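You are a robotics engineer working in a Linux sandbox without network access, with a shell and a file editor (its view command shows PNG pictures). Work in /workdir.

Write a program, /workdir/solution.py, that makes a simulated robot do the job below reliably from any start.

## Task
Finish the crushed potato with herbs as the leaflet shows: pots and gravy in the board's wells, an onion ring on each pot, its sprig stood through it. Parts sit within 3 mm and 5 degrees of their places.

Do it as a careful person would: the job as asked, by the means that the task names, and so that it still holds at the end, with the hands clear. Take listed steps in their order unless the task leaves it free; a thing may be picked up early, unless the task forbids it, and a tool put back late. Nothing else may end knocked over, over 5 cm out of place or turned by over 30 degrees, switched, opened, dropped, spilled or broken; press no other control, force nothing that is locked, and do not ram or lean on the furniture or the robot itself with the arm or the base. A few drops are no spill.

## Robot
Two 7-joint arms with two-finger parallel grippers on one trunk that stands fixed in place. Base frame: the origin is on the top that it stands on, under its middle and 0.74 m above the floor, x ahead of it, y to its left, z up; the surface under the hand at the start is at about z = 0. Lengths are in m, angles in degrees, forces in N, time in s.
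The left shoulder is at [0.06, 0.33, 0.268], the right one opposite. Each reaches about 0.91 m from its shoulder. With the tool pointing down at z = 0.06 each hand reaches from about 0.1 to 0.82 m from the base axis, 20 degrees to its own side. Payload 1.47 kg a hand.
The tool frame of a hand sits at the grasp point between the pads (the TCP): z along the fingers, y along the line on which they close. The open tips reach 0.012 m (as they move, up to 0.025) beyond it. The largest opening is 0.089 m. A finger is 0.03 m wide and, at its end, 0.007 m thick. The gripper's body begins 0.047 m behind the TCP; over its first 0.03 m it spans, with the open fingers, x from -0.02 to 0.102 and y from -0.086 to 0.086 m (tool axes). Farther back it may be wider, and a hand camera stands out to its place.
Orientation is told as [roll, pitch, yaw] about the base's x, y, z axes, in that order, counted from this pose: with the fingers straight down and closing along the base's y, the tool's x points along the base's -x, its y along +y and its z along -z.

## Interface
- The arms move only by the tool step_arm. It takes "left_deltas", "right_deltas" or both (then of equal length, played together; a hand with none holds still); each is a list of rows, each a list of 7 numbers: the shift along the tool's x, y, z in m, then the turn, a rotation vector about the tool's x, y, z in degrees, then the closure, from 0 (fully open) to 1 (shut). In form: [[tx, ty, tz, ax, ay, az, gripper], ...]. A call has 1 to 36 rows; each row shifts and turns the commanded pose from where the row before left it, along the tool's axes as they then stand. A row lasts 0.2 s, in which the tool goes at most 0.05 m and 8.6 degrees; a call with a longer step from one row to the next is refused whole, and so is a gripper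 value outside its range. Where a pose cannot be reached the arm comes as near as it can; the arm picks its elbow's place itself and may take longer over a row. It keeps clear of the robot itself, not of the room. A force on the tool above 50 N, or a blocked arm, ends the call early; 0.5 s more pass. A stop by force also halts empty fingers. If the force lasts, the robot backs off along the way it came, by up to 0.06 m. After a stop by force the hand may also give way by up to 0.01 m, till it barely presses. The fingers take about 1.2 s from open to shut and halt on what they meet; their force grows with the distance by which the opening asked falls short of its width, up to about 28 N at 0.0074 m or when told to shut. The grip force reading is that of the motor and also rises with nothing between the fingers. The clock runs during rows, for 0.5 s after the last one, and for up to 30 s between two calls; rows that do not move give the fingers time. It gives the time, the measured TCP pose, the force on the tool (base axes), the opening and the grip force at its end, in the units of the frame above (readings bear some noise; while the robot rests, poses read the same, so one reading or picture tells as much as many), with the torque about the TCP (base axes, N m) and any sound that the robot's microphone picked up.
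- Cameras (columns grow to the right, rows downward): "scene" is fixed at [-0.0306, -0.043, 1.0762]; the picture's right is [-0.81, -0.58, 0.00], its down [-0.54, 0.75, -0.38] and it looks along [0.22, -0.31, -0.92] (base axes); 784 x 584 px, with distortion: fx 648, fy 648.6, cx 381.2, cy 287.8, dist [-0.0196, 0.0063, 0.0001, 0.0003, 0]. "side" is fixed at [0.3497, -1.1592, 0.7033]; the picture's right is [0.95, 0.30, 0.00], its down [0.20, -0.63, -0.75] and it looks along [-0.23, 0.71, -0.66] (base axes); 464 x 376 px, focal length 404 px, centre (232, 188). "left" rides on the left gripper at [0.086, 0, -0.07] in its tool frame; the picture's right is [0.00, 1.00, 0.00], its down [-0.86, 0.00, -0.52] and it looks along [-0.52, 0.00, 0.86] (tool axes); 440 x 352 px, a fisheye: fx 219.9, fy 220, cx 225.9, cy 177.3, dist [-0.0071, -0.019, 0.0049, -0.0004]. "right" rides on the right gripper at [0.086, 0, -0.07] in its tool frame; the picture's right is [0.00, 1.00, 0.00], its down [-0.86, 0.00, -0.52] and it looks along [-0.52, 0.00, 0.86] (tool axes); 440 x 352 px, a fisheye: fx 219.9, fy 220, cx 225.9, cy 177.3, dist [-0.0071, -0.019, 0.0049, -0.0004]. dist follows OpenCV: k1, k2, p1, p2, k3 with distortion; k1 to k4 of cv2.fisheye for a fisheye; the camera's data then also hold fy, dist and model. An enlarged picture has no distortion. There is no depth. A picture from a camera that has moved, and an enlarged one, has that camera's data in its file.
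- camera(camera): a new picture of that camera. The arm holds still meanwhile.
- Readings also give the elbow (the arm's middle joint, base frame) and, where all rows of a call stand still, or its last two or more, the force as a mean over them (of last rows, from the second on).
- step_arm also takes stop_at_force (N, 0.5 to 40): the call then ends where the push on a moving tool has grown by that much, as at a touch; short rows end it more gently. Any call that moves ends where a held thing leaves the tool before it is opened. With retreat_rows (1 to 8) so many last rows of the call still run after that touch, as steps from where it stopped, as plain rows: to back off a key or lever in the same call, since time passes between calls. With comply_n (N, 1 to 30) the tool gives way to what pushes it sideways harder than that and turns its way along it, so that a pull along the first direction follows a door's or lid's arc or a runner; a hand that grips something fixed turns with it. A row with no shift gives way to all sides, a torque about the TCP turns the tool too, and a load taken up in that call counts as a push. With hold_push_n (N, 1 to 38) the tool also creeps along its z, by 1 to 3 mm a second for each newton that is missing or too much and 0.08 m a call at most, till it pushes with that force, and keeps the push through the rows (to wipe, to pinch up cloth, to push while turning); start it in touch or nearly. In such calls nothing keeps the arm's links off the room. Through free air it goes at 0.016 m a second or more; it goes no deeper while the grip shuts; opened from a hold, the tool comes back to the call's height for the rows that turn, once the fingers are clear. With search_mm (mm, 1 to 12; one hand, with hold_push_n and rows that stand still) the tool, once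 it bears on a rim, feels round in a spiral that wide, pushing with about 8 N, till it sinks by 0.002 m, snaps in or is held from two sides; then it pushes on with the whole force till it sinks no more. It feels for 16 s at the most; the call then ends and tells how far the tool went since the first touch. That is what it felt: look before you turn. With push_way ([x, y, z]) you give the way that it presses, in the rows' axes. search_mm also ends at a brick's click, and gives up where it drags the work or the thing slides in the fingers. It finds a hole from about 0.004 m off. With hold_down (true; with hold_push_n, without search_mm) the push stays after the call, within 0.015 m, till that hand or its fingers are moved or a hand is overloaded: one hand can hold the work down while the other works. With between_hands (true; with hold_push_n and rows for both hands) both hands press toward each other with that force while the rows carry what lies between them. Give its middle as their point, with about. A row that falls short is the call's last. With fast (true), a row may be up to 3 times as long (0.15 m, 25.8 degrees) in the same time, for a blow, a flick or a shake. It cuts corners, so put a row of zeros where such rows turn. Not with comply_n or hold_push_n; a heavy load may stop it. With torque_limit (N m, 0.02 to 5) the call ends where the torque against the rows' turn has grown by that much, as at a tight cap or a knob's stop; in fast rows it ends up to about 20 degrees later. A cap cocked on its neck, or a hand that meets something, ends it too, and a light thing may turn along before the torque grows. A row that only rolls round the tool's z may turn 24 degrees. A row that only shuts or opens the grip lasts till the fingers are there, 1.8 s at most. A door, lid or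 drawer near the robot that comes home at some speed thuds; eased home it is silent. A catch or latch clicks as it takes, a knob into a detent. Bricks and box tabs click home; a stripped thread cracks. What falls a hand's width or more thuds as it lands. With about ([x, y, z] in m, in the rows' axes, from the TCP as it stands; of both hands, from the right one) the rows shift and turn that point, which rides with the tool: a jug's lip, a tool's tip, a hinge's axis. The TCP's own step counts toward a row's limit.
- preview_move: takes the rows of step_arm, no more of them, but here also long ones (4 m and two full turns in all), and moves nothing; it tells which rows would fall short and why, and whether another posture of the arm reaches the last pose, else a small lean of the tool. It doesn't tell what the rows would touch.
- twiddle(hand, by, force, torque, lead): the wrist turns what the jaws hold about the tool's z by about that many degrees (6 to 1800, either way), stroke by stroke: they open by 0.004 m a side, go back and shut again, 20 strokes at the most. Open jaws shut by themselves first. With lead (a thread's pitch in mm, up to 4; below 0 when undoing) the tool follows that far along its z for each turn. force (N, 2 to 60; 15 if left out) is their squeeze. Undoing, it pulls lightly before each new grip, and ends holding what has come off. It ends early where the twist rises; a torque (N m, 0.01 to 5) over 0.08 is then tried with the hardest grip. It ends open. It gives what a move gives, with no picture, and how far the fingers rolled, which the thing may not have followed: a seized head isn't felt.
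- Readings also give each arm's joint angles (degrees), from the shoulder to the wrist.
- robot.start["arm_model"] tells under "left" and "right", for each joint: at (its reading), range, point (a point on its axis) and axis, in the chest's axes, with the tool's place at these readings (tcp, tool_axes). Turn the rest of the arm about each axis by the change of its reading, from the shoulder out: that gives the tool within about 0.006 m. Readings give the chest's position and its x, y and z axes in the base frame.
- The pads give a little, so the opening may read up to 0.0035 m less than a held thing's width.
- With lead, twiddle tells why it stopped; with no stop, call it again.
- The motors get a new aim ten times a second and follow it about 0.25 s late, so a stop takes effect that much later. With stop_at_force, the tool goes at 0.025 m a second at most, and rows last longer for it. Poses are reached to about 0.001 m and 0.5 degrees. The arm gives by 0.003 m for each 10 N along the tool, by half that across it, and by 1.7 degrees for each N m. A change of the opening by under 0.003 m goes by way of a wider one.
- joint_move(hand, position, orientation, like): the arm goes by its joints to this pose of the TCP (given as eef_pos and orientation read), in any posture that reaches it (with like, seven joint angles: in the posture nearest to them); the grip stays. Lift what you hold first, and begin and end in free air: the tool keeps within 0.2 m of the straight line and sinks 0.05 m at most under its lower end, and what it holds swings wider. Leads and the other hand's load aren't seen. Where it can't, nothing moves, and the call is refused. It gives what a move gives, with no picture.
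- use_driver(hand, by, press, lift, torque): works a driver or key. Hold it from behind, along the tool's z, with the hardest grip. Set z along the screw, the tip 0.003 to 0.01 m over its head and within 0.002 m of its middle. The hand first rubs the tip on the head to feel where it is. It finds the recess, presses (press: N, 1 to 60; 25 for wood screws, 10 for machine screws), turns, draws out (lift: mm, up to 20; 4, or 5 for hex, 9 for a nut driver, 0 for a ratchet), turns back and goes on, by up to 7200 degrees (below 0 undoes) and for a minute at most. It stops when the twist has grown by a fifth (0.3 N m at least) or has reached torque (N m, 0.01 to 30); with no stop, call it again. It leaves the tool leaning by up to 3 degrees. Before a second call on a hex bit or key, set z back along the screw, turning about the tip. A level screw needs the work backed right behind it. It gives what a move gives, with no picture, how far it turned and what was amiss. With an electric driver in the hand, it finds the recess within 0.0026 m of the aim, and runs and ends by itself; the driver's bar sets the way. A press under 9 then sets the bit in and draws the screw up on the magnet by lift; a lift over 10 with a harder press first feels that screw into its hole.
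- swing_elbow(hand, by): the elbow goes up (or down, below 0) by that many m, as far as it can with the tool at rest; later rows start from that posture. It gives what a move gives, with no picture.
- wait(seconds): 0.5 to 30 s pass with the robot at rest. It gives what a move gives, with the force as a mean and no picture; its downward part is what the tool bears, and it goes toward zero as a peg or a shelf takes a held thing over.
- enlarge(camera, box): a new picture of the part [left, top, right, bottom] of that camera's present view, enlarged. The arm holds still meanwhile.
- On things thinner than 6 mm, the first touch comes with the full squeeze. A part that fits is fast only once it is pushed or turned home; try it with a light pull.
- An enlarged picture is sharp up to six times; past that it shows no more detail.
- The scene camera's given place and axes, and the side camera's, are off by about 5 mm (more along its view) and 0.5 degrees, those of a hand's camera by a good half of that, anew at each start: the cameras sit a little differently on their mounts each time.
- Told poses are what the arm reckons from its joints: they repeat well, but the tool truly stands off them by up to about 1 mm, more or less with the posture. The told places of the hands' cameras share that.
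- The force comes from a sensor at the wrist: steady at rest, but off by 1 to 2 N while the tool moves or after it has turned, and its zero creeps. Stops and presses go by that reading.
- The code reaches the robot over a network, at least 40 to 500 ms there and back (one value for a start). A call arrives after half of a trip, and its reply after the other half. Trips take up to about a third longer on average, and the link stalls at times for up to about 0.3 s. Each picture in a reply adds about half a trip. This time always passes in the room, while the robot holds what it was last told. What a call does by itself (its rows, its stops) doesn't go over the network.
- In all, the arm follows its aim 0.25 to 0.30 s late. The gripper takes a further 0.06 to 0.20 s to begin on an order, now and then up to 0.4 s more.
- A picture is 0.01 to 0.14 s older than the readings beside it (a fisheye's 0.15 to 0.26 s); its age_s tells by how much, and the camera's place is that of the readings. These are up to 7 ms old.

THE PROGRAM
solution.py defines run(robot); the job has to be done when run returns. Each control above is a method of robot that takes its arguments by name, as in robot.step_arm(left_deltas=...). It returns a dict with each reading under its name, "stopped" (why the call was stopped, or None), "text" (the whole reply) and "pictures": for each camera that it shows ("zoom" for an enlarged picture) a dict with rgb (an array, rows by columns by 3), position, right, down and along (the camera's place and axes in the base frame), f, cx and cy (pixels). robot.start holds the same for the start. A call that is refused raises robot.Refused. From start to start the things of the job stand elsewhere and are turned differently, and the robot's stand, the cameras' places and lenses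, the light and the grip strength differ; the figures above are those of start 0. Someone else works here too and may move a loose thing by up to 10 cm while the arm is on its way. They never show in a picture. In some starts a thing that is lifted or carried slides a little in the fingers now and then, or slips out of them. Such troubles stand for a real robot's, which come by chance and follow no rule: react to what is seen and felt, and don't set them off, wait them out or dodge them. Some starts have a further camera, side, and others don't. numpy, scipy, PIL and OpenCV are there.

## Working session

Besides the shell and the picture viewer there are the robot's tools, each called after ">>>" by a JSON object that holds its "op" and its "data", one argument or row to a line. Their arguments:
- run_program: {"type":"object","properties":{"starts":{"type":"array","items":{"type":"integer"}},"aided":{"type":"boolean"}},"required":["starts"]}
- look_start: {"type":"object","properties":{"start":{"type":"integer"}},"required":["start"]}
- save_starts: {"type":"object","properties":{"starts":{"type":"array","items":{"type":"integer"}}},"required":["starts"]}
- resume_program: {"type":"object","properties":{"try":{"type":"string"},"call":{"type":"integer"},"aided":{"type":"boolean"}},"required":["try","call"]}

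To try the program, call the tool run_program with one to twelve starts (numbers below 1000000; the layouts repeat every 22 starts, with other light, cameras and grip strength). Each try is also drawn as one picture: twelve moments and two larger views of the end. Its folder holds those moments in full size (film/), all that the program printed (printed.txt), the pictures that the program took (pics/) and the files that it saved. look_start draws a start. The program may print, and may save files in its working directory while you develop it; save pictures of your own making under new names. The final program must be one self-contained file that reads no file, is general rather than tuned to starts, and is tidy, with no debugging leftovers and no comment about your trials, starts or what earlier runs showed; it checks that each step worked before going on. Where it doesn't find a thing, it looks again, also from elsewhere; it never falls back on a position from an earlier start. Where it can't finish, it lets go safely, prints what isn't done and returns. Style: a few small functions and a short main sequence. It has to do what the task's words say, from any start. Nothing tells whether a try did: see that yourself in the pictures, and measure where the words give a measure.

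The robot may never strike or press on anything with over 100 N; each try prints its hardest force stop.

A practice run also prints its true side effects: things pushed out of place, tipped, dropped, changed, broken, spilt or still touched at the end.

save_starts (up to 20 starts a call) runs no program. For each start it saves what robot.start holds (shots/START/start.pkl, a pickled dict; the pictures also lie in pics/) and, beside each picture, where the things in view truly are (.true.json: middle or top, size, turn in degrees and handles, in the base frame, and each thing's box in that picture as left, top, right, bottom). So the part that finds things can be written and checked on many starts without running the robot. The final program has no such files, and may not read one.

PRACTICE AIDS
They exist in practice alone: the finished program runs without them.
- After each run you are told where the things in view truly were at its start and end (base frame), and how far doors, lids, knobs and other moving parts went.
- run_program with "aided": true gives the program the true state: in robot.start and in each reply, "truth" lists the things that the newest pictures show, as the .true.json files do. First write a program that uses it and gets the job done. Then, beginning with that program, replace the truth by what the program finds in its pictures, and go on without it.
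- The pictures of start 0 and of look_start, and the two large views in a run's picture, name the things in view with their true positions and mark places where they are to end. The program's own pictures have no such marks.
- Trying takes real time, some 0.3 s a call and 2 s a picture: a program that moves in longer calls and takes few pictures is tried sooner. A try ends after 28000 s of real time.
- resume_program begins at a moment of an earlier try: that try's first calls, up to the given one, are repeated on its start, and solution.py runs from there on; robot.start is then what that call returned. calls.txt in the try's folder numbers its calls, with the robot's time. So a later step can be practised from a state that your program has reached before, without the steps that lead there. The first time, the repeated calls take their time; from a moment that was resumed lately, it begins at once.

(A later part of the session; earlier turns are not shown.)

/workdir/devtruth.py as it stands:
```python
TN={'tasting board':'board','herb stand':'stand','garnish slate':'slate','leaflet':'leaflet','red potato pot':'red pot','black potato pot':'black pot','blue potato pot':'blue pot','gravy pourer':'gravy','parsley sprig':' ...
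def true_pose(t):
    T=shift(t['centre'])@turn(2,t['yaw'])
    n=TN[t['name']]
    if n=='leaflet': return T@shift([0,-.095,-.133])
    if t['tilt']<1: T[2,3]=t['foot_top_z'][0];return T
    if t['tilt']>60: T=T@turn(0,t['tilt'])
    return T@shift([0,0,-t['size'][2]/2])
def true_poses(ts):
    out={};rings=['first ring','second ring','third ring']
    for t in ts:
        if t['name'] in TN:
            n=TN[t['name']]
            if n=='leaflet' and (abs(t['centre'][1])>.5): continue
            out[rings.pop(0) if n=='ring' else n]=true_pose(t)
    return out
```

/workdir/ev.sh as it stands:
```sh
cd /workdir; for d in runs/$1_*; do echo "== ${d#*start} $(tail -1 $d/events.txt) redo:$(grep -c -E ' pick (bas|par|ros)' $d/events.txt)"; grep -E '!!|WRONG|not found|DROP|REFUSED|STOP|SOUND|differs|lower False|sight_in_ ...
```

>>> {"op": "run_program", "data": {
  "starts": [79,80,81,82,84,85,86,87],
  "aided": true
}}

```text
start 79: the program ran to its end; ended at 290 s after 141 calls; force stops 0; side effects: none; picture: runs/029_start79/film.png
truly, at the start (base frame, m): tasting board middle [0.309, 0.063, 0.015], turned -98.0 degrees; red potato pot middle [0.276, 0.461, 0.023], turned 1.0 degrees; onion ring middle [0.259, -0.413, 0.006], turned -103.0 degrees; parsley sprig middle [0.501, -0.157, 0.017], turned 92.0 degrees; black potato pot middle [0.163, 0.16, 0.023], turned 174.0 degrees; onion ring middle [0.07, -0.077, 0.006], turned 113.0 degrees; purple basil sprig middle [0.416, -0.379, 0.016], turned 126.0 degrees; blue potato pot middle [0.401, 0.493, 0.023], turned 19.0 degrees; onion ring middle [0.172, -0.324, 0.006], turned 108.0 degrees; rosemary sprig middle [0.35, -0.184, 0.058], turned -88.0 degrees; gravy pourer middle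 [0.363, 0.381, 0.03], turned -147.0 degrees; herb stand middle [0.352, -0.241, 0.014], turned -88.0 degrees; leaflet middle [0.579, 0.11, 0.133], turned -93.0 degrees; garnish slate middle [0.252, -0.247, 0.003], turned -90.0 degrees
truly, at the end (base frame, m): tasting board middle [0.309, 0.063, 0.015], turned -98.0 degrees; red potato pot middle [0.329, 0.195, 0.047], turned -48.0 degrees; onion ring middle [0.259, -0.413, 0.006], turned -103.0 degrees; parsley sprig middle [0.501, -0.157, 0.017], turned 92.0 degrees; black potato pot middle [0.306, 0.135, 0.053], turned 174.0 degrees; onion ring middle [0.07, -0.077, 0.006], turned 113.0 degrees; purple basil sprig middle [0.416, -0.379, 0.016], turned 126.0 degrees; blue potato pot middle [0.313, 0.047, 0.053], turned -54.0 degrees; onion ring middle [0.172, -0.324, 0.006], turned 108.0 degrees; rosemary sprig middle [0.35, -0.184, 0.058], turned -88.0 degrees; gravy pourer middle [0.26, -0.066, 0.06], turned -98.0 degrees; herb stand middle [0.352, -0.241, 0.014], turned -88.0 degrees; garnish slate middle [0.252, -0.247, 0.003], turned -90.0 degrees; leaflet middle [0.579, 0.11, 0.133], turned -93.0 degrees; post sleeve middle [0.402, 0.848, 0.101], turned -90.0 degrees

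start 80: the program ran to its end; ended at 269 s after 146 calls; force stops 0; side effects: none; picture: runs/029_start80/film.png
truly, at the start (base frame, m): tasting board middle [0.272, -0.229, 0.015], turned -92.0 degrees; red potato pot middle [0.421, -0.166, 0.023], turned -145.0 degrees; onion ring middle [0.407, -0.343, 0.006], turned -169.0 degrees; parsley sprig middle [0.098, -0.5, 0.017], turned 71.0 degrees; black potato pot middle [0.448, 0.052, 0.023], turned -3.0 degrees; onion ring middle [0.156, -0.21, 0.006], turned -11.0 degrees; purple basil sprig middle [0.123, -0.595, 0.016], turned -25.0 degrees; blue potato pot middle [0.136, -0.057, 0.023], turned -158.0 degrees; onion ring middle [0.252, -0.508, 0.012], turned -120.0 degrees; rosemary sprig middle [0.435, -0.49, 0.058], turned -90.0 degrees; gravy pourer middle [0.231, 0.062, 0.03], turned 100.0 degrees; leaflet middle [0.602, -0.25, 0.133], turned -97.0 degrees; garnish slate middle [0.252, -0.547, 0.003], turned -90.0 degrees; sea salt box middle [0.127, -1.035, 0.009], turned -84.0 degrees; gravy stock box middle [0.227, -1.025, 0.009], turned -84.0 degrees
truly, at the end (base frame, m): tasting board middle [0.272, -0.229, 0.015], turned -92.0 degrees; red potato pot middle [0.232, -0.082, 0.053], turned -123.0 degrees; onion ring middle [0.407, -0.343, 0.006], turned -169.0 degrees; parsley sprig middle [0.098, -0.5, 0.017], turned 71.0 degrees; black potato pot middle [0.382, 0.033, 0.023], turned -4.0 degrees; onion ring middle [0.156, -0.21, 0.006], turned -11.0 degrees; purple basil sprig middle [0.123, -0.595, 0.016], turned -25.0 degrees; blue potato pot middle [0.318, -0.253, 0.053], turned -133.0 degrees; onion ring middle [0.252, -0.508, 0.012], turned -120.0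 degrees; rosemary sprig middle [0.435, -0.49, 0.058], turned -90.0 degrees; gravy pourer middle [0.268, -0.368, 0.048], turned -92.0 degrees; steel cross middle [0.274, 0.675, 0.009], turned -82.0 degrees; skewer middle [0.404, 0.713, 0.081], turned -90.0 degrees; skewer middle [0.404, 0.673, 0.081], turned -90.0 degrees; skewer middle [0.404, 0.633, 0.081], turned -90.0 degrees

start 81: the program ran to its end; ended at 257 s after 137 calls; force stops 0; side effects: none; picture: runs/029_start81/film.png
truly, at the start (base frame, m): tasting board middle [0.281, 0.01, 0.015], turned -91.0 degrees; red potato pot middle [0.46, 0.441, 0.023], turned 19.0 degrees; onion ring middle [0.438, -0.279, 0.006], turned 63.0 degrees; parsley sprig middle [0.146, -0.147, 0.017], turned -100.0 degrees; black potato pot middle [0.534, 0.265, 0.023], turned 108.0 degrees; onion ring middle [0.062, -0.166, 0.006], turned -42.0 degrees; purple basil sprig middle [0.288, -0.374, 0.022], turned -35.0 degrees; blue potato pot middle [0.223, 0.277, 0.023], turned 148.0 degrees; onion ring middle [0.389, -0.176, 0.006], turned -10.0 degrees; rosemary sprig middle [0.358, -0.243, 0.058], turned -90.0 degrees; gravy pourer middle [0.42, 0.201, 0.03], turned 68.0 degrees; leaflet middle [0.598, -0.009, 0.133], turned -99.0 degrees; herb stand middle [0.357, -0.3, 0.014], turned -90.0 degrees; garnish slate middle [0.252, -0.297, 0.003], turned -90.0 degrees
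truly, at the end (base frame, m): tasting board middle [0.281, 0.01, 0.015], turned -91.0 degrees; red potato pot middle [0.285, 0.144, 0.051], turned -5.0 degrees; onion ring middle [0.438, -0.279, 0.006], turned 63.0 degrees; parsley sprig middle [0.146, -0.147, 0.017], turned -100.0 degrees; black potato pot middle [0.301, 0.066, 0.053], turned -13.0 degrees; onion ring middle [0.062, -0.166, 0.006], turned -42.0 degrees; purple basil sprig middle [0.288, -0.374, 0.022], turned -35.0 degrees; blue potato pot middle [0.172, 0.228, 0.023], turned 146.0 degrees; onion ring middle [0.389, -0.176, 0.006], turned -10.0 degrees; rosemary sprig middle [0.358, -0.243, 0.058], turned -90.0 degrees; gravy pourer middle [0.252, -0.094, 0.06], turned -86.0 degrees; leaflet middle [0.598, -0.009, 0.133], turned -99.0 degrees; garnish slate middle [0.252, -0.297, 0.003], turned -90.0 degrees; herb stand middle [0.357, -0.3, 0.014], turned -90.0 degrees; post sleeve middle [0.402, 0.798, 0.101], turned -90.0 degrees; skewer middle [0.404, 0.843, 0.081], turned -90.0 degrees

start 82: the program ran to its end; ended at 697 s after 323 calls; force stops 0; side effects: none; picture: runs/029_start82/film.png
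truly, at the start (base frame, m): tasting board middle [0.309, -0.139, 0.015], turned -93.0 degrees; red potato pot middle [0.317, 0.16, 0.023], turned -97.0 degrees; onion ring middle [0.187, -0.43, 0.012], turned 21.0 degrees; parsley sprig middle [0.153, -0.607, 0.017], turned 95.0 degrees; black potato pot middle [0.406, 0.1, 0.023], turned -133.0 degrees; onion ring middle [0.421, -0.228, 0.006], turned 81.0 degrees; purple basil sprig middle [0.536, -0.474, 0.016], turned -9.0 degrees; blue potato pot middle [0.109, -0.003, 0.023], turned -106.0 degrees; onion ring middle [0.157, -0.491, 0.011], turned -113.0 degrees; rosemary sprig middle [0.33, -0.389, 0.058], turned -77.0 degrees; gravy pourer middle [0.462, 0.261, 0.03], turned 29.0 degrees; leaflet middle [0.599, -0.088, 0.133], turned -82.0 degrees; sea salt box middle [0.127, -0.935, 0.009], turned -84.0 degrees; gravy stock box middle [0.227, -0.925, 0.009], turned -84.0 degrees; garnish slate middle [0.202, -0.441, 0.003], turned -95.0 degrees; herb rub tin middle [0.327, -0.93, 0.009], turned -90.0 degrees
truly, at the end (base frame, m): tasting board middle [0.309, -0.139, 0.015], turned -93.0 degrees; red potato pot middle [0.315, -0.015, 0.041], turned -112.0 degrees; onion ring middle [0.332, -0.147, 0.036], turned -155.0 degrees; parsley sprig middle [0.404, -0.065, 0.027], turned -20.0 degrees; black potato pot middle [0.311, -0.104, 0.041], turned -145.0 degrees; onion ring middle [0.332, -0.002, 0.069], turned 118.0 degrees; purple basil sprig middle [0.154, -0.082, 0.027], turned -113.0 degrees; blue potato pot middle [0.307, -0.194, 0.041], turned -156.0 degrees; onion ring middle [0.351, -0.27, 0.036], turned -153.0 degrees; rosemary sprig middle [0.309, -0.198, 0.089], turned -82.0 degrees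; gravy pourer middle [0.302, -0.279, 0.048], turned -92.0 degrees; steel cross middle [0.274, 0.775, 0.009], turned -82.0 degrees; leaflet middle [0.599, -0.088, 0.133], turned -82.0 degrees; skewer middle [0.404, 0.773, 0.081], turned -90.0 degrees; skewer middle [0.404, 0.733, 0.081], turned -90.0 degrees; post sleeve middle [0.402, 0.648, 0.101], turned -90.0 degrees

start 84: the program ran to its end; ended at 554 s after 330 calls; force stops 0; side effects: none; picture: runs/029_start84/film.png
truly, at the start (base frame, m): tasting board middle [0.207, 0.059, 0.015], turned 94.0 degrees; red potato pot middle [0.496, 0.378, 0.023], turned -157.0 degrees; onion ring middle [0.287, -0.201, 0.011], turned -74.0 degrees; parsley sprig middle [0.245, -0.435, 0.017], turned 95.0 degrees; black potato pot middle [0.371, 0.246, 0.023], turned -91.0 degrees; onion ring middle [0.363, -0.101, 0.006], turned 17.0 degrees; purple basil sprig middle [0.517, -0.375, 0.016], turned 64.0 degrees; blue potato pot middle [0.385, 0.118, 0.023], turned 112.0 degrees; onion ring middle [0.058, -0.149, 0.006], turned -44.0 degrees; rosemary sprig middle [0.358, -0.193, 0.058], turned -90.0 degrees; gravy pourer middle [0.314, 0.384, 0.03], turned 27.0 degrees; leaflet middle [0.584, 0.089, 0.133], turned -87.0 degrees; herb stand middle [0.357, -0.25, 0.014], turned -90.0 degrees; garnish slate middle [0.244, -0.241, 0.003], turned -91.0 degrees
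truly, at the end (base frame, m): tasting board middle [0.207, 0.059, 0.015], turned 94.0 degrees; red potato pot middle [0.217, -0.065, 0.041], turned 71.0 degrees; onion ring middle [0.202, 0.112, 0.069], turned 62.0 degrees; parsley sprig middle [0.057, -0.037, 0.017], turned -3.0 degrees; black potato pot middle [0.209, 0.025, 0.041], turned -132.0 degrees; onion ring middle [0.216, -0.075, 0.069], turned 19.0 degrees; purple basil sprig middle [0.456, -0.372, 0.016], turned 72.0 degrees; blue potato pot middle [0.203, 0.113, 0.041], turned 127.0 degrees; onion ring middle [0.209, 0.024, 0.069], turned 52.0 degrees; rosemary sprig middle [0.205, 0.108, 0.089], turned -70.0 degrees; gravy pourer middle [0.197, 0.199, 0.048], turned 94.0 degrees; garnish slate middle [0.242, -0.237, 0.003], turned -91.0 degrees; herb stand middle [0.357, -0.25, 0.014], turned -90.0 degrees; leaflet middle [0.584, 0.089, 0.133], turned -87.0 degrees; post sleeve middle [0.402, 0.848, 0.101], turned -90.0 degrees

start 85: the program ran to its end; ended at 311 s after 148 calls; force stops 0; side effects: none; picture: runs/029_start85/film.png
truly, at the start (base frame, m): tasting board middle [0.277, -0.009, 0.015], turned -90.0 degrees; red potato pot middle [0.343, 0.412, 0.023], turned 4.0 degrees; onion ring middle [0.121, -0.005, 0.006], turned 14.0 degrees; parsley sprig middle [0.184, -0.478, 0.017], turned -117.0 degrees; black potato pot middle [0.16, 0.173, 0.023], turned 5.0 degrees; onion ring middle [0.401, -0.107, 0.006], turned -141.0 degrees; purple basil sprig middle [0.473, -0.373, 0.016], turned -10.0 degrees; blue potato pot middle [0.496, 0.366, 0.023], turned -120.0 degrees; onion ring middle [0.405, -0.175, 0.006], turned -137.0 degrees; rosemary sprig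 middle [0.341, -0.341, 0.058], turned -77.0 degrees; gravy pourer middle [0.416, 0.158, 0.03], turned 169.0 degrees; leaflet middle [0.612, -0.021, 0.133], turned -88.0 degrees; herb stand middle [0.352, -0.397, 0.014], turned -77.0 degrees; garnish slate middle [0.252, -0.347, 0.003], turned -90.0 degrees
truly, at the end (base frame, m): tasting board middle [0.277, -0.009, 0.015], turned -90.0 degrees; red potato pot middle [0.276, 0.115, 0.041], turned -55.0 degrees; onion ring middle [0.121, -0.005, 0.006], turned 14.0 degrees; parsley sprig middle [0.184, -0.478, 0.017], turned -117.0 degrees; black potato pot middle [0.276, 0.027, 0.041], turned 2.0 degrees; onion ring middle [0.401, -0.107, 0.006], turned -141.0 degrees; purple basil sprig middle [0.473, -0.373, 0.016], turned -10.0 degrees; blue potato pot middle [0.277, -0.068, 0.046], turned -157.0 degrees; onion ring middle [0.405, -0.175, 0.006], turned -137.0 degrees; rosemary sprig middle [0.341, -0.341, 0.058], turned -77.0 degrees; gravy pourer middle [0.277, -0.149, 0.048], turned -91.0 degrees; leaflet middle [0.612, -0.021, 0.133], turned -88.0 degrees; steel cross middle [0.274, 0.875, 0.009], turned -82.0 degrees; post sleeve middle [0.402, 0.748, 0.101], turned -90.0 degrees; skewer middle [0.404, 0.833, 0.081], turned -90.0 degrees; garnish slate middle [0.252, -0.347, 0.003], turned -90.0 degrees

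start 86: the program ran to its end; ended at 521 s after 304 calls; force stops 0; side effects: none; picture: runs/029_start86/film.png
truly, at the start (base frame, m): tasting board middle [0.249, -0.322, 0.015], turned -81.0 degrees; red potato pot middle [0.064, -0.116, 0.023], turned 84.0 degrees; onion ring middle [0.216, -0.635, 0.011], turned 12.0 degrees; parsley sprig middle [0.461, -0.728, 0.017], turned -90.0 degrees; black potato pot middle [0.12, -0.017, 0.023], turned -74.0 degrees; onion ring middle [0.4, -0.409, 0.006], turned 24.0 degrees; purple basil sprig middle [0.157, -0.604, 0.016], turned -4.0 degrees; blue potato pot middle [0.399, -0.27, 0.023], turned 82.0 degrees; onion ring middle [0.474, -0.641, 0.006], turned -101.0 degrees; rosemary sprig middle [0.358, -0.593, 0.058], turned -90.0 degrees; gravy pourer middle [0.398, -0.025, 0.03], turned -98.0 degrees; garnish slate middle [0.258, -0.647, 0.003], turned -98.0 degrees; leaflet middle [0.574, -0.341, 0.133], turned -91.0 degrees; herb stand middle [0.357, -0.65, 0.014], turned -90.0 degrees
truly, at the end (base frame, m): tasting board middle [0.249, -0.322, 0.015], turned -81.0 degrees; red potato pot middle [0.23, -0.197, 0.041], turned 52.0 degrees; onion ring middle [0.211, -0.358, 0.036], turned 105.0 degrees; parsley sprig middle [0.141, -0.241, 0.016], turned -129.0 degrees; black potato pot middle [0.243, -0.287, 0.041], turned -117.0 degrees; onion ring middle [0.275, -0.149, 0.036], turned 150.0 degrees; purple basil sprig middle [0.166, -0.299, 0.027], turned -75.0 degrees; blue potato pot middle [0.257, -0.376, 0.041], turned -6.0 degrees; onion ring middle [0.23, -0.296, 0.069], turned -36.0 degrees; rosemary sprig middle [0.399, -0.333, 0.011], turned 132.0 degrees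; gravy pourer middle [0.27, -0.46, 0.048], turned -81.0 degrees; steel cross middle [0.274, 0.575, 0.009], turned -82.0 degrees

start 87: the program ran to its end; ended at 703 s after 318 calls; force stops 0; side effects: none; picture: runs/029_start87/film.png
truly, at the start (base frame, m): tasting board middle [0.305, 0.208, 0.015], turned 87.0 degrees; red potato pot middle [0.177, 0.46, 0.023], turned 110.0 degrees; onion ring middle [0.156, 0.204, 0.006], turned -60.0 degrees; parsley sprig middle [0.09, 0.094, 0.017], turned -125.0 degrees; black potato pot middle [0.147, 0.58, 0.023], turned -36.0 degrees; onion ring middle [0.14, -0.133, 0.01], turned 23.0 degrees; purple basil sprig middle [0.426, 0.153, 0.016], turned -4.0 degrees; blue potato pot middle [0.442, 0.553, 0.023], turned 4.0 degrees; onion ring middle [0.241, -0.302, 0.006], turned -129.0 degrees; rosemary sprig middle [0.347, -0.027, 0.058], turned -82.0 degrees; gravy pourer middle [0.348, 0.47, 0.03], turned 102.0 degrees; leaflet middle [0.599, 0.175, 0.133], turned -97.0 degrees; herb stand middle [0.354, -0.084, 0.014], turned -82.0 degrees; garnish slate middle [0.192, -0.135, 0.003], turned -68.0 degrees
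truly, at the end (base frame, m): tasting board middle [0.305, 0.208, 0.015], turned 87.0 degrees; red potato pot middle [0.081, 0.479, 0.023], turned 114.0 degrees; onion ring middle [0.403, 0.183, 0.006], turned -71.0 degrees; parsley sprig middle [0.098, 0.569, 0.027], turned 136.0 degrees; black potato pot middle [0.303, 0.174, 0.041], turned -123.0 degrees; onion ring middle [0.309, 0.262, 0.069], turned -5.0 degrees; purple basil sprig middle [0.184, 0.189, 0.016], turned -120.0 degrees; blue potato pot middle [0.307, 0.263, 0.041], turned -59.0 degrees; onion ring middle [0.179, 0.486, 0.006], turned -111.0 degrees; rosemary sprig middle [0.399, 0.27, 0.022], turned -89.0 degrees; gravy pourer middle [0.313, 0.348, 0.048], turned 87.0 degrees; herb stand middle [0.354, -0.084, 0.014], turned -83.0 degrees; garnish slate middle [0.192, -0.135, 0.003], turned -68.0 degrees; leaflet middle [0.599, 0.175, 0.133], turned -97.0 degrees
```

```bash
cd /workdir && bash ev.sh 029 110 | cut -c1-330; grep -B4 -A2 '!! ' runs/029_start87/events.txt | cut -c1-140 | head -30
```

```text
== 79   273 find_all [blue pot] WRONG [black pot off 89 tilt 0 z 53 basil off 18 tilt 90 z 16] cpu 14 redo:0
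   53 find_all [] WRONG [basil off 17 tilt 90 z 16] cpu 16
  108 DROP red pot 17 board frame [-0.132 0. 0.048]
  154 DROP black pot 0 board frame [-0.07 -0.014 0.054]
  196 DROP blue pot 0 board frame [0.016 0.005 0.054]
  230 DROP gravy 0 board frame [ 0.136 -0.032 0.061]
  273 find_all [blue pot] WRONG [black pot off 89 tilt 0 z 53 basil off 18 tilt 90 z 16] cpu 14
== 80   255 find_all []  [] cpu 13 redo:0
   85 DROP red pot 0 board frame [-0.145 -0.044 0.054]
  120  !! pick the fingers did not get the black pot
  173 DROP blue pot 0 board frame [0.023 0.046 0.053]
  220 DROP gravy 0 board frame [ 0.14 -0.001 0.048]
== 81   241 find_all []  [] cpu 15 redo:0
   98 DROP red pot 66 board frame [-0.133 0.002 0.052]
  127 DROP black pot 0 board frame [-0.056 0.019 0.054]
  160  !! pick the fingers did not get the blue pot
  203 DROP gravy 0 board frame [ 0.105 -0.029 0.06 ]
== 82   683 find_all [second ring third ring] WRONG [basil off 13 tilt 119 z 27] cpu 11 redo:3
   52 find_all [] WRONG [basil off 20 tilt 90 z 16] cpu 17
  430 DROP first ring 0 board frame [-0.139 0.015 0.07 ]
  466  SOUND 466.1 thud
  468 DROP second ring 180 board frame [0.006 0.023 0.037]
  502 DROP third ring 180 board frame [0.128 0.048 0.037]
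  548  SOUND 548.1 thud thud
  550 DROP basil 119 board frame [-0.049 -0.158 0.028]
  596  SOUND 595.5 thud
  597 DROP parsley 120 board frame [-0.08 0.09 0.028]
  633 DROP rosemary 7 board frame [0.058 0.003 0.09 ]
  683 find_all [second ring third ring] WRONG [basil off 13 tilt 119 z 27] cpu 11
== 84   546 find_all [] WRONG [parsley off 20 tilt 90 z 17] cpu 7 redo:2
  259 lower False 12.1 cpu 0
  320  SOUND 320.1 thud
  321 DROP first ring 0 board frame [-0.136 0.002 0.068]
  363 DROP second ring 0 board frame [-0.037 0.002 0.069]
  414 DROP third ring 0 board frame [0.051 0.002 0.069]
  445  !! pick the fingers did not get the basil
  479 DROP parsley 90 board frame [-0.085 0.156 0.017]
  508 DROP rosemary 7 board frame [ 0.047 -0.001 0.089]
  546 find_all [] WRONG [parsley off 20 tilt 90 z 17] cpu 7
== 85   294 find_all [] WRONG [gravy off 12 tilt 0 z 48] cpu 15 redo:0
   54 find_all [] WRONG [basil off 17 tilt 90 z 16] cpu 17
  111 DROP red pot 0 board frame [-0.124 -0.001 0.042]
  157 DROP black pot 0 board frame [-0.036 -0.001 0.042]
  200 DROP blue pot 15 board frame [ 0.059 -0. 0.047]
  249 DROP gravy 0 board frame [ 0.14 -0. 0.049]
  294 find_all [] WRONG [gravy off 12 tilt 0 z 48] cpu 15
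== 86   513 find_all [second ring third ring rosemary] WRONG [parsley off 33 tilt 86 z 16] cpu 7 redo:3
  162 lower False 10.0 cpu 0
  304 DROP first ring 180 board frame [-0.167 0.052 0.036]
  337 DROP second ring 0 board frame [-0.029 -0.016 0.07 ]
  366 DROP third ring 0 board frame [-0.029 -0.016 0.07 ]
  404 DROP basil 119 board frame [-0.036 -0.078 0.028]
  446 DROP parsley 86 board frame [-0.096 -0.095 0.017]
  474  SOUND 473.9 thud
  475 DROP rosemary 90 board frame [0.033 0.147 0.012]
  513 find_all [second ring third ring rosemary] WRONG [parsley off 33 tilt 86 z 16] cpu 7
== 87   688 find_all []  [] cpu 12 redo:3
  108  !! pick the fingers did not get the red pot
  355  SOUND 354.8 thud
  357 DROP first ring 0 board frame [0.272 0.14 0.007]
  388  SOUND 388.4 thud
  390 DROP second ring 0 board frame [-0.02 -0.099 0.006]
  457 DROP third ring 0 board frame [ 0.054 -0.002 0.069]
  512  SOUND 511.5 thud
  513 DROP basil 90 board frame [-0.025 0.12 0.016]
  582  SOUND 582.0 thud
  584 DROP parsley 120 board frame [0.35 0.225 0.028]
  638  SOUND 637.9 thud
  640 DROP rosemary 108 board frame [ 0.067 -0.091 0.022]
   56 find_all []  [] cpu 17
   88 inspect left red pot at [0.176 0.459 0. ] lean 0 | err [-0.6 -0.6 -0.5] tilt 0.0 share 0.90 cpu 2
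   88 choose_move red pot left 1.1 True cpu 1
  108  !! pick the fingers did not get the red pot
  114 inspect left black pot at [0.147 0.579 0. ] lean 0 | err [ 0.2 -0.6 -0.5] tilt 0.0 share 0.89 cpu 2
  114 choose_move black pot left 0.6 True cpu 1
```

```bash
cd /workdir && ls && wc -l src/*.py && cat mk.sh && cat ev.sh && cat drops.py
```

```text
common.py
dev.py
dev_aided.py
devtruth.py
drops.py
dry.py
ed.py
ev.sh
events.txt
exp.py
exp2.py
exp3.py
exp4.py
exp5.py
kin0.py
lean.py
lib0.py
mk.sh
mounts.pkl
o.png
offline.py
p.prof
p1.txt
p2.txt
pics
plantest.py
runs
s0.txt
s1.txt
sep.pkl
shape.py
shots
solution.py
spy.py
src
src_v1
start0
sv.py
sv.sh
sv.txt
t.py
t2.py
v
vis.py
  107 src/a_geom.py
   83 src/b_kin.py
   99 src/c_things.py
   41 src/d_view.py
  102 src/e_fit.py
   85 src/f_arm.py
  280 src/g_plan.py
  127 src/h_look.py
  197 src/i_survey.py
  194 src/j_job.py
 1315 total
cd /workdir
if [ "$1" = final ]; then cat src/*.py > solution.py; else cat src/*.py devtruth.py spy.py dev.py $1 > solution.py; fi
python -c "import solution" && python -m pyflakes solution.py 2>/dev/null | head; echo built
cd /workdir; for d in runs/$1_*; do echo "== ${d#*start} $(tail -1 $d/events.txt) redo:$(grep -c -E ' pick (bas|par|ros)' $d/events.txt)"; grep -E '!!|WRONG|not found|DROP|REFUSED|STOP|SOUND|differs|lower False|sight_in_hand False' $d/events.txt | cut -c1-${2:-130}; cat $d/printed.txt | tail -8; done
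RNG=np.random.default_rng();TRIED=set()
_carry=carry;_swing=Arm.swing
def drop(arm):
    name=arm.errand.name;arm.grip(arm.opening+.006);arm.grip(0);arm.robot.camera(camera='scene');arm.robot.camera(camera=arm.hand)
    STATE['cell'].poses[name]=arm.tool@np.linalg.inv(arm.errand.grasp)
    t=truly(STATE['cell'],name);ev('DROP',name,t['centre'],t['tilt'],'board frame',apply(np.linalg.inv(STATE['cell'].poses['board']),t['centre']).round(3));STATE['lost']=0
    raise Setback('dropped')
def carry(cell,move):
    STATE['cell']=cell
    _carry(cell,move)
    if move.name not in TRIED and move.final:
        TRIED.add(move.name)
        if RNG.random()<CHANCE[STEP[move.name]]:
            move.arm.glide(shift(np.r_[RNG.uniform(-.04,.04,2),.02]*(RNG.random()<.7))@move.arm.tool);drop(move.arm)
_survey=survey
def survey(cell):
    STATE['lost']=STATE.get('lost',0)+1
    if STATE['lost']>2: raise Setback('enough')
    _survey(cell)
CHANCE={2:.3,3:.3,4:.6,5:.6}
```

```bash
cd /workdir && cat src/a_geom.py src/b_kin.py src/c_things.py
```

```text
"""Plate the potato tasting board: pots, gravy, onion rings, then the sprigs.

Lengths are in metres, angles in degrees, poses are 4 x 4 matrices in the base frame.
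"""
from contextlib import suppress
from dataclasses import dataclass, replace
from functools import cached_property
from operator import attrgetter, itemgetter

import cv2
import numpy as np
from scipy.ndimage import map_coordinates
from scipy.sparse.csgraph import shortest_path
from scipy.spatial.distance import cdist
from scipy.spatial.transform import Rotation

X, Y, Z = np.eye(3)


class Setback(Exception):
    """A step did not work out; the robot has to look again."""


# ---------------------------------------------------------------- geometry

def turn(axis, degrees):
    """Rotation about axis 0, 1 or 2; a stack of them for an array of angles."""
    a, i, j = np.radians(degrees), (axis + 1) % 3, (axis + 2) % 3
    T = np.tile(np.eye(4), np.shape(a) + (1, 1))
    T[..., i, i] = T[..., j, j] = np.cos(a)
    T[..., j, i], T[..., i, j] = np.sin(a), -np.sin(a)
    return T


def shift(vector):
    T = np.eye(4)
    T[:3, 3] = vector
    return T


def twist(rotvec):
    T = np.eye(4)
    T[:3, :3] = Rotation.from_rotvec(rotvec, degrees=True).as_matrix()
    return T


def spin(T):
    return Rotation.from_matrix(T[:3, :3]).as_rotvec(degrees=True)


def between(a, b):
    """Pose b as seen from pose a."""
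    return np.linalg.inv(a) @ b


def apply(T, points):
    """Move points by a pose; a fourth column (a ball's radius) is kept."""
    points = np.array(points, float)
    points[..., :3] = points[..., :3] @ T[:3, :3].T + T[:3, 3]
    return points


def norm(v):
    return np.sqrt(np.einsum("...i,...i", v, v))


def unit(v):
    return v / (norm(v)[..., None] + 1e-12)


def wrap(degrees):
    return (degrees + 180) % 360 - 180


def bearing(v):
    return np.degrees(np.arctan2(v[..., 1], v[..., 0]))


def lean(T):
    return np.degrees(np.arccos(np.clip(T[2, 2], -1, 1)))


def pointed(T, axis):
    """The pose turned the shortest way so that its z lies along the axis."""
    pivot = np.cross(T[:3, 2], axis)
    angle = np.degrees(np.arctan2(norm(pivot), T[:3, 2] @ axis))
    return T @ twist(T[:3, :3].T @ unit(pivot) * angle)


def lattice(*axes):
    return np.stack(np.meshgrid(*axes, indexing="ij"), -1).reshape(-1, len(axes)).astype(float)


def circle(radius, z, n=72):
    a = np.linspace(-np.pi, np.pi, n, endpoint=False)
    return np.stack([radius * np.cos(a), radius * np.sin(a), z + 0 * a], 1)


def balls(points, radius):
    return np.c_[points, np.full(len(points), radius)]


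def gap(a, b):
    """Smallest distance between two sets of balls."""
    return ((cdist(a[:, :3], b[:, :3]) - b[:, 3]).min(1) - a[:, 3]).min()


# ---------------------------------------------------------------- the robot's build

UPPER_ARM, FOREARM, WRIST = np.array([[.0525, 0, .293], [-.0775, 0, .3425], [-.076, 0, .2468]])
LOWEST = np.array([-175, -80, -175, -3, -175, -95, -175])
HIGHEST = np.array([175, 118, 175, 181, 175, 178, 175])
PARKED = np.array([-90., -10, 0, 110, 0, 80, 0])
OPEN = .089
MOUNT = shift([.0863, 0, -.0704]) @ turn(1, -31.14) @ turn(2, 90)
FARTHEST = .68  # how far ahead the arms may go: the top ends at a wall
TRUNK = np.r_[balls(lattice([0], [0], [.02, .06]), .05),
              balls(lattice([-.03, 0, .03, .055], [-.012, .012], [.105]), .024),
              balls(lattice([-.07], [0], np.arange(0, 1, .04)), .04),
              balls(lattice([.06], [-.33, .33], np.arange(0, .2, .03)), .052),
              balls(lattice([.06], [-.33, .33], [-.025]), .072)]
KEEP_OUT = balls(lattice([.06], [-.33, .33], np.linspace(.05, .2, 6)), np.tile([.086] * 3 + [.072] * 3, 2))


def attitude(heading, tilt):
    """Fingers down, the camera's side toward the heading, then tipped so that the camera rises."""
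    return turn(2, heading) @ turn(1, -tilt) @ turn(0, 180)


def fingertip(opening):
    """How far the tips reach beyond the TCP at this opening."""
    return np.interp(opening, [0, .02, .036, .058, .075, OPEN], [.0245, .025, .0245, .0217, .0175, .012])


def hand_balls(opening):
    y, tip = opening / 2 + .004, fingertip(opening)
    return np.r_[balls(lattice([-.011, 0, .011], [-y, y], tip - np.array([.004, .016, .028])), .004),
                 balls(lattice([0], [-y - .006, y + .006], [tip - .045]), .016),
                 balls(lattice([0], [-y - .017, y + .017], [tip - .07]), .021),
                 balls(lattice([0], [-.035, 0, .035], [-.09]), .03),
                 balls(lattice([0], [-.012, .012], [-.12, -.15]), .042),
                 balls(lattice([-.04], [-.012, .012], [-.102, -.125]), .02),
                 balls(np.linspace(MOUNT[:3, 3] - .006 * Z, [.04, 0, -.125], 4), [.024, .012, .012, .012])]


def shoulder(side):
    return np.array([.06, .33 * side, .268])


def forward(side, joints):
    """The tool's pose and balls round the links. side is 1 for left, -1 for right."""
    q = joints * np.resize([-side, 1], 7)
    upper = shift(shoulder(side)) @ turn(2, q[0]) @ turn(1, q[1]) @ turn(2, q[2])
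    fore = upper @ shift(UPPER_ARM) @ turn(1, q[3])
    wrist = fore @ shift(FOREARM) @ turn(2, q[4]) @ turn(1, q[5])
    links = np.r_[apply(upper, [[0, 0, 0, .085], [0, 0, .1, .08], [0, 0, .2, .06]]),
                  apply(fore, [[0, 0, 0, .09], [-.06, 0, .06, .075], [-.0775, 0, .13, .055],
                               [-.0775, 0, .2, .05], [-.0775, 0, .27, .065], [-.0775, 0, .3425, .075]]),
                  apply(wrist, [[-.076, 0, z, .045] for z in (-.01, .03, .07)])]
    return wrist @ shift(WRIST) @ turn(2, q[6] + 180), links


def postures(side, tool):
    """Joint angles that give this tool pose, solved for a fan of last-joint angles."""
    q7, branch = lattice(np.arange(-135, 136, 3), [1, -1]).T
    wrist = tool @ turn(2, 180 - q7) @ shift(-WRIST)
    d = np.einsum("nji,nj->ni", wrist[:, :3, :3], wrist[:, :3, 3] - shoulder(side))
    a, b = norm(UPPER_ARM), norm(FOREARM)
    with np.errstate(invalid="ignore"):
        q4 = np.degrees(np.arccos(UPPER_ARM @ FOREARM / (a * b))
                        + np.arccos(((d * d).sum(1) - a * a - b * b) / (2 * a * b)))
        v = turn(1, -q4)[:, :3, :3] @ UPPER_ARM + FOREARM
        q6 = wrap(np.degrees(branch * np.arccos(v[:, 2] / norm(d[:, ::2]))) - bearing(d[:, ::-2]))
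    q5 = wrap(bearing(v) - bearing(np.einsum("nij,nj->ni", turn(1, q6)[:, :3, :3], d)))
    R = wrist @ turn(1, -q6) @ turn(2, -q5) @ turn(1, -q4)
    s = -np.sign(R[:, 2, :1])
    q1, q3 = bearing(s * R[:, :2, 2]), bearing(s * R[:, 2, :2] * [-1, 1])
    q2 = s[:, 0] * np.degrees(np.arccos(np.clip(R[:, 2, 2], -1, 1)))
    q = np.stack([q1, q2, q3, q4, q5, q6, q7], 1) * np.resize([-side, 1], 7)
    return q[((q > LOWEST + 4) & (q < HIGHEST - 4)).all(1)]


def strain(q):
    """How awkward postures are: twisted, near a joint's end, stretched out or low in the elbow."""
    room = np.minimum(q - LOWEST, HIGHEST - q)
    return (((q[..., ::2] / [150, 60, 110, 130]) ** 2).sum(-1)
            + (np.maximum(0, 1.5 - room / 12) ** 2).sum(-1) + np.maximum(0, 3 - q[..., 3] / 22) ** 2
            + np.maximum(0, abs(q[..., 1]) / 20 - 3) ** 2)


# ---------------------------------------------------------------- the things of the job

@dataclass(eq=False)
class Kind:
    """A sort of thing. Its origin is the middle of its foot, its z points up when it stands."""
    body: np.ndarray          # balls that fill it
    edges: list = ()          # its outline, see edge()
    width: float = 0          # between the pads
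    hold: float = 0           # height at which it is held
    below: float = 0          # how far the fingers may reach under that point
    sunk: float = 0           # how deep it stands in a hole
    keyed: bool = False       # its turn about z matters
    rough: float = .0002      # how far its outline strays from the model
    stretch: float = .004     # and by what share its size does


def edge(points, out, radius=0, facing=(-.71, .71)):
    """Points along a corner that looks toward out, rounded with the radius about them.

    It shows where the cosine between out and the way to the eye lies within facing:
    by default, where it is part of the silhouette.
    """
    return np.c_[points, unit(np.gradient(points, axis=0)), unit(out + 0 * points),
                 np.tile([radius, *facing], (len(points), 1))]


def hoop(points, outward, upward, *rest):
    return edge(points, outward * unit(points - points.mean(0)) + upward * Z, *rest)


def tube(radius, low, high, n):
    return np.vstack([edge(lattice([0], [0], np.linspace(low, high, n)), out, radius) for out in (X, Y, -X, -Y)])


def lip(radius):
    points = circle(radius, .0598, 90)
    return points + unit(points * [1, 1, 0]) * .0038 * np.exp(-((bearing(points)[:, None] + 90) / 17.5) ** 2)


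def block(length, width, height, feet=0, holes=(), r=.008):
    x, y = (np.linspace(r - s / 2, s / 2 - r, int(s / .012)) for s in (length, width))
    corners = np.array([[1, 1, 2], [-1, 1, 2], [-1, -1, 2], [1, -1, 2]]) * [length, width, height] / 2
    sides = [(np.linspace(a, b, 20), unit((a + b) * [1, 1, 0])) for a, b in zip(corners, np.roll(corners, 1, 0))]
    edges = [edge(p, out + Z, *SHARP) for p, out in sides]
    edges += [edge(p - (height - feet) * Z, out - Z) for p, out in sides]
    edges += [hoop(circle(radius, height) + at * X, -1, 1, *SHARP) for at, radius in holes]
    return Kind(balls(lattice(x, y, [height - r]), r), edges, keyed=True, rough=.0004, stretch=.002)


def drum(radius, heights, r):
    return balls(np.vstack([circle(radius - r, z, 10) for z in heights]), r)


def sprig(length, stalk, r, width):
    body = np.r_[balls(lattice([0], [0], np.arange(.003, stalk, .006)), .003),
                 balls(lattice([0], [0], np.linspace(stalk + .012, length - .012, 4)), width / 2)]
    return Kind(body, [tube(r, .002, .046, 80), hoop(circle(r - .0005, .0005, 24), 1, -1, .0005)],
                width, stalk + .017, .012, .037, rough=.00015)


SHARP = 0, (-.7, 1)
BORE, PLAY = .02, .0012  # depth of the hole in the potato, and the room round a stem in it
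SLOPE = np.radians(1.8)  # the lean at which a sprig is left resting in it
WELLS = (-.125, -.035, .055, .14)
BOARD = block(.36, .12, .03, .006, zip(WELLS, (.0295, .0295, .0295, .0238)))
STAND, SLATE = block(.17, .05, .028), block(.2, .075, .005)
LEAFLET = Kind(apply(turn(0, 60), balls(lattice(np.linspace(-.21, .21, 18), np.linspace(0, .3, 13), [-.01]), .02)))
POT = Kind(drum(.028, [.01, .023, .036], .009),
           [hoop(circle(.0266, .0443), 1, 1, .0012), hoop(circle(.0265, .0443), -1, 1, .0012),
            hoop(circle(.0259, .0435, 48), -1, 1, 0, (.8, 1)), hoop(circle(.0269, .0024, 48), 1, -1, .001),
            tube(.0278, .01, .04, 8)], .055, .031, .013, .012)
POURER = Kind(drum(.023, [.01, .03, .05], .009),
              [hoop(lip(.0183), -1, 1, *SHARP), hoop(lip(.0206), 1, 1, *SHARP),
               hoop(circle(.0214, .0027, 48), 1, -1, .001), tube(.0232, .018, .034, 8)], .044, .031, .013, .012, True)
RING = Kind(drum(.018, [.006], .006),
            [hoop(circle(.0154, .009), 1, 1, .0032), hoop(circle(.0137, .0092), -1, 1, .0032),
             hoop(circle(.0154, .0028), 1, -1, .0032), hoop(circle(.0135, .0032, 36), -1, -1, .0032, (-.7, -.3))],
            .036, .006, .0048, rough=.0004, stretch=.025)
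PARSLEY, BASIL, ROSEMARY = SPRIGS = (sprig(.082, .048, .00173, .034), sprig(.086, .048, .00177, .033),
                                     sprig(.103, .06, .0016, .023))
FINGERS = Kind(None, [edge(np.linspace(a, b, n) * [1, side, 1], Z, 0, (-1, 1)) for side in (1, -1) for a, b, n in [
    ([.014, .047, .012], [.014, .0505, .012], 10), ([.012, .0458, .012], [-.014, .0458, .012], 20),
    ([-.016, .0458, .01], [-.016, .0458, -.018], 20), ([.014, .0525, .01], [.014, .0525, 0], 10)]], stretch=0)

# Each part's step in the leaflet, its kind, what it goes on, and its place there.
PARTS = {"red pot": (2, POT, "board", [WELLS[0], 0, .018]),
         "black pot": (2, POT, "board", [WELLS[1], 0, .018]),
         "blue pot": (2, POT, "board", [WELLS[2], 0, .018]),
         "gravy": (3, POURER, "board", [WELLS[3], 0, .018]),
         "first ring": (4, RING, "red pot", [0, 0, .045]),
         "second ring": (4, RING, "black pot", [0, 0, .045]),
         "third ring": (4, RING, "blue pot", [0, 0, .045]),
         "basil": (5, BASIL, "black pot", [0, 0, .02]),
         "parsley": (5, PARSLEY, "red pot", [0, 0, .02]),
         "rosemary": (5, ROSEMARY, "blue pot", [0, 0, .02])}
STEP, KINDS, BASE, SEAT = (dict(zip(PARTS, column)) for column in zip(*PARTS.values()))
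RINGS = [name for name in PARTS if KINDS[name] is RING]
KINDS.update(board=BOARD, stand=STAND, slate=SLATE, leaflet=LEAFLET)
```

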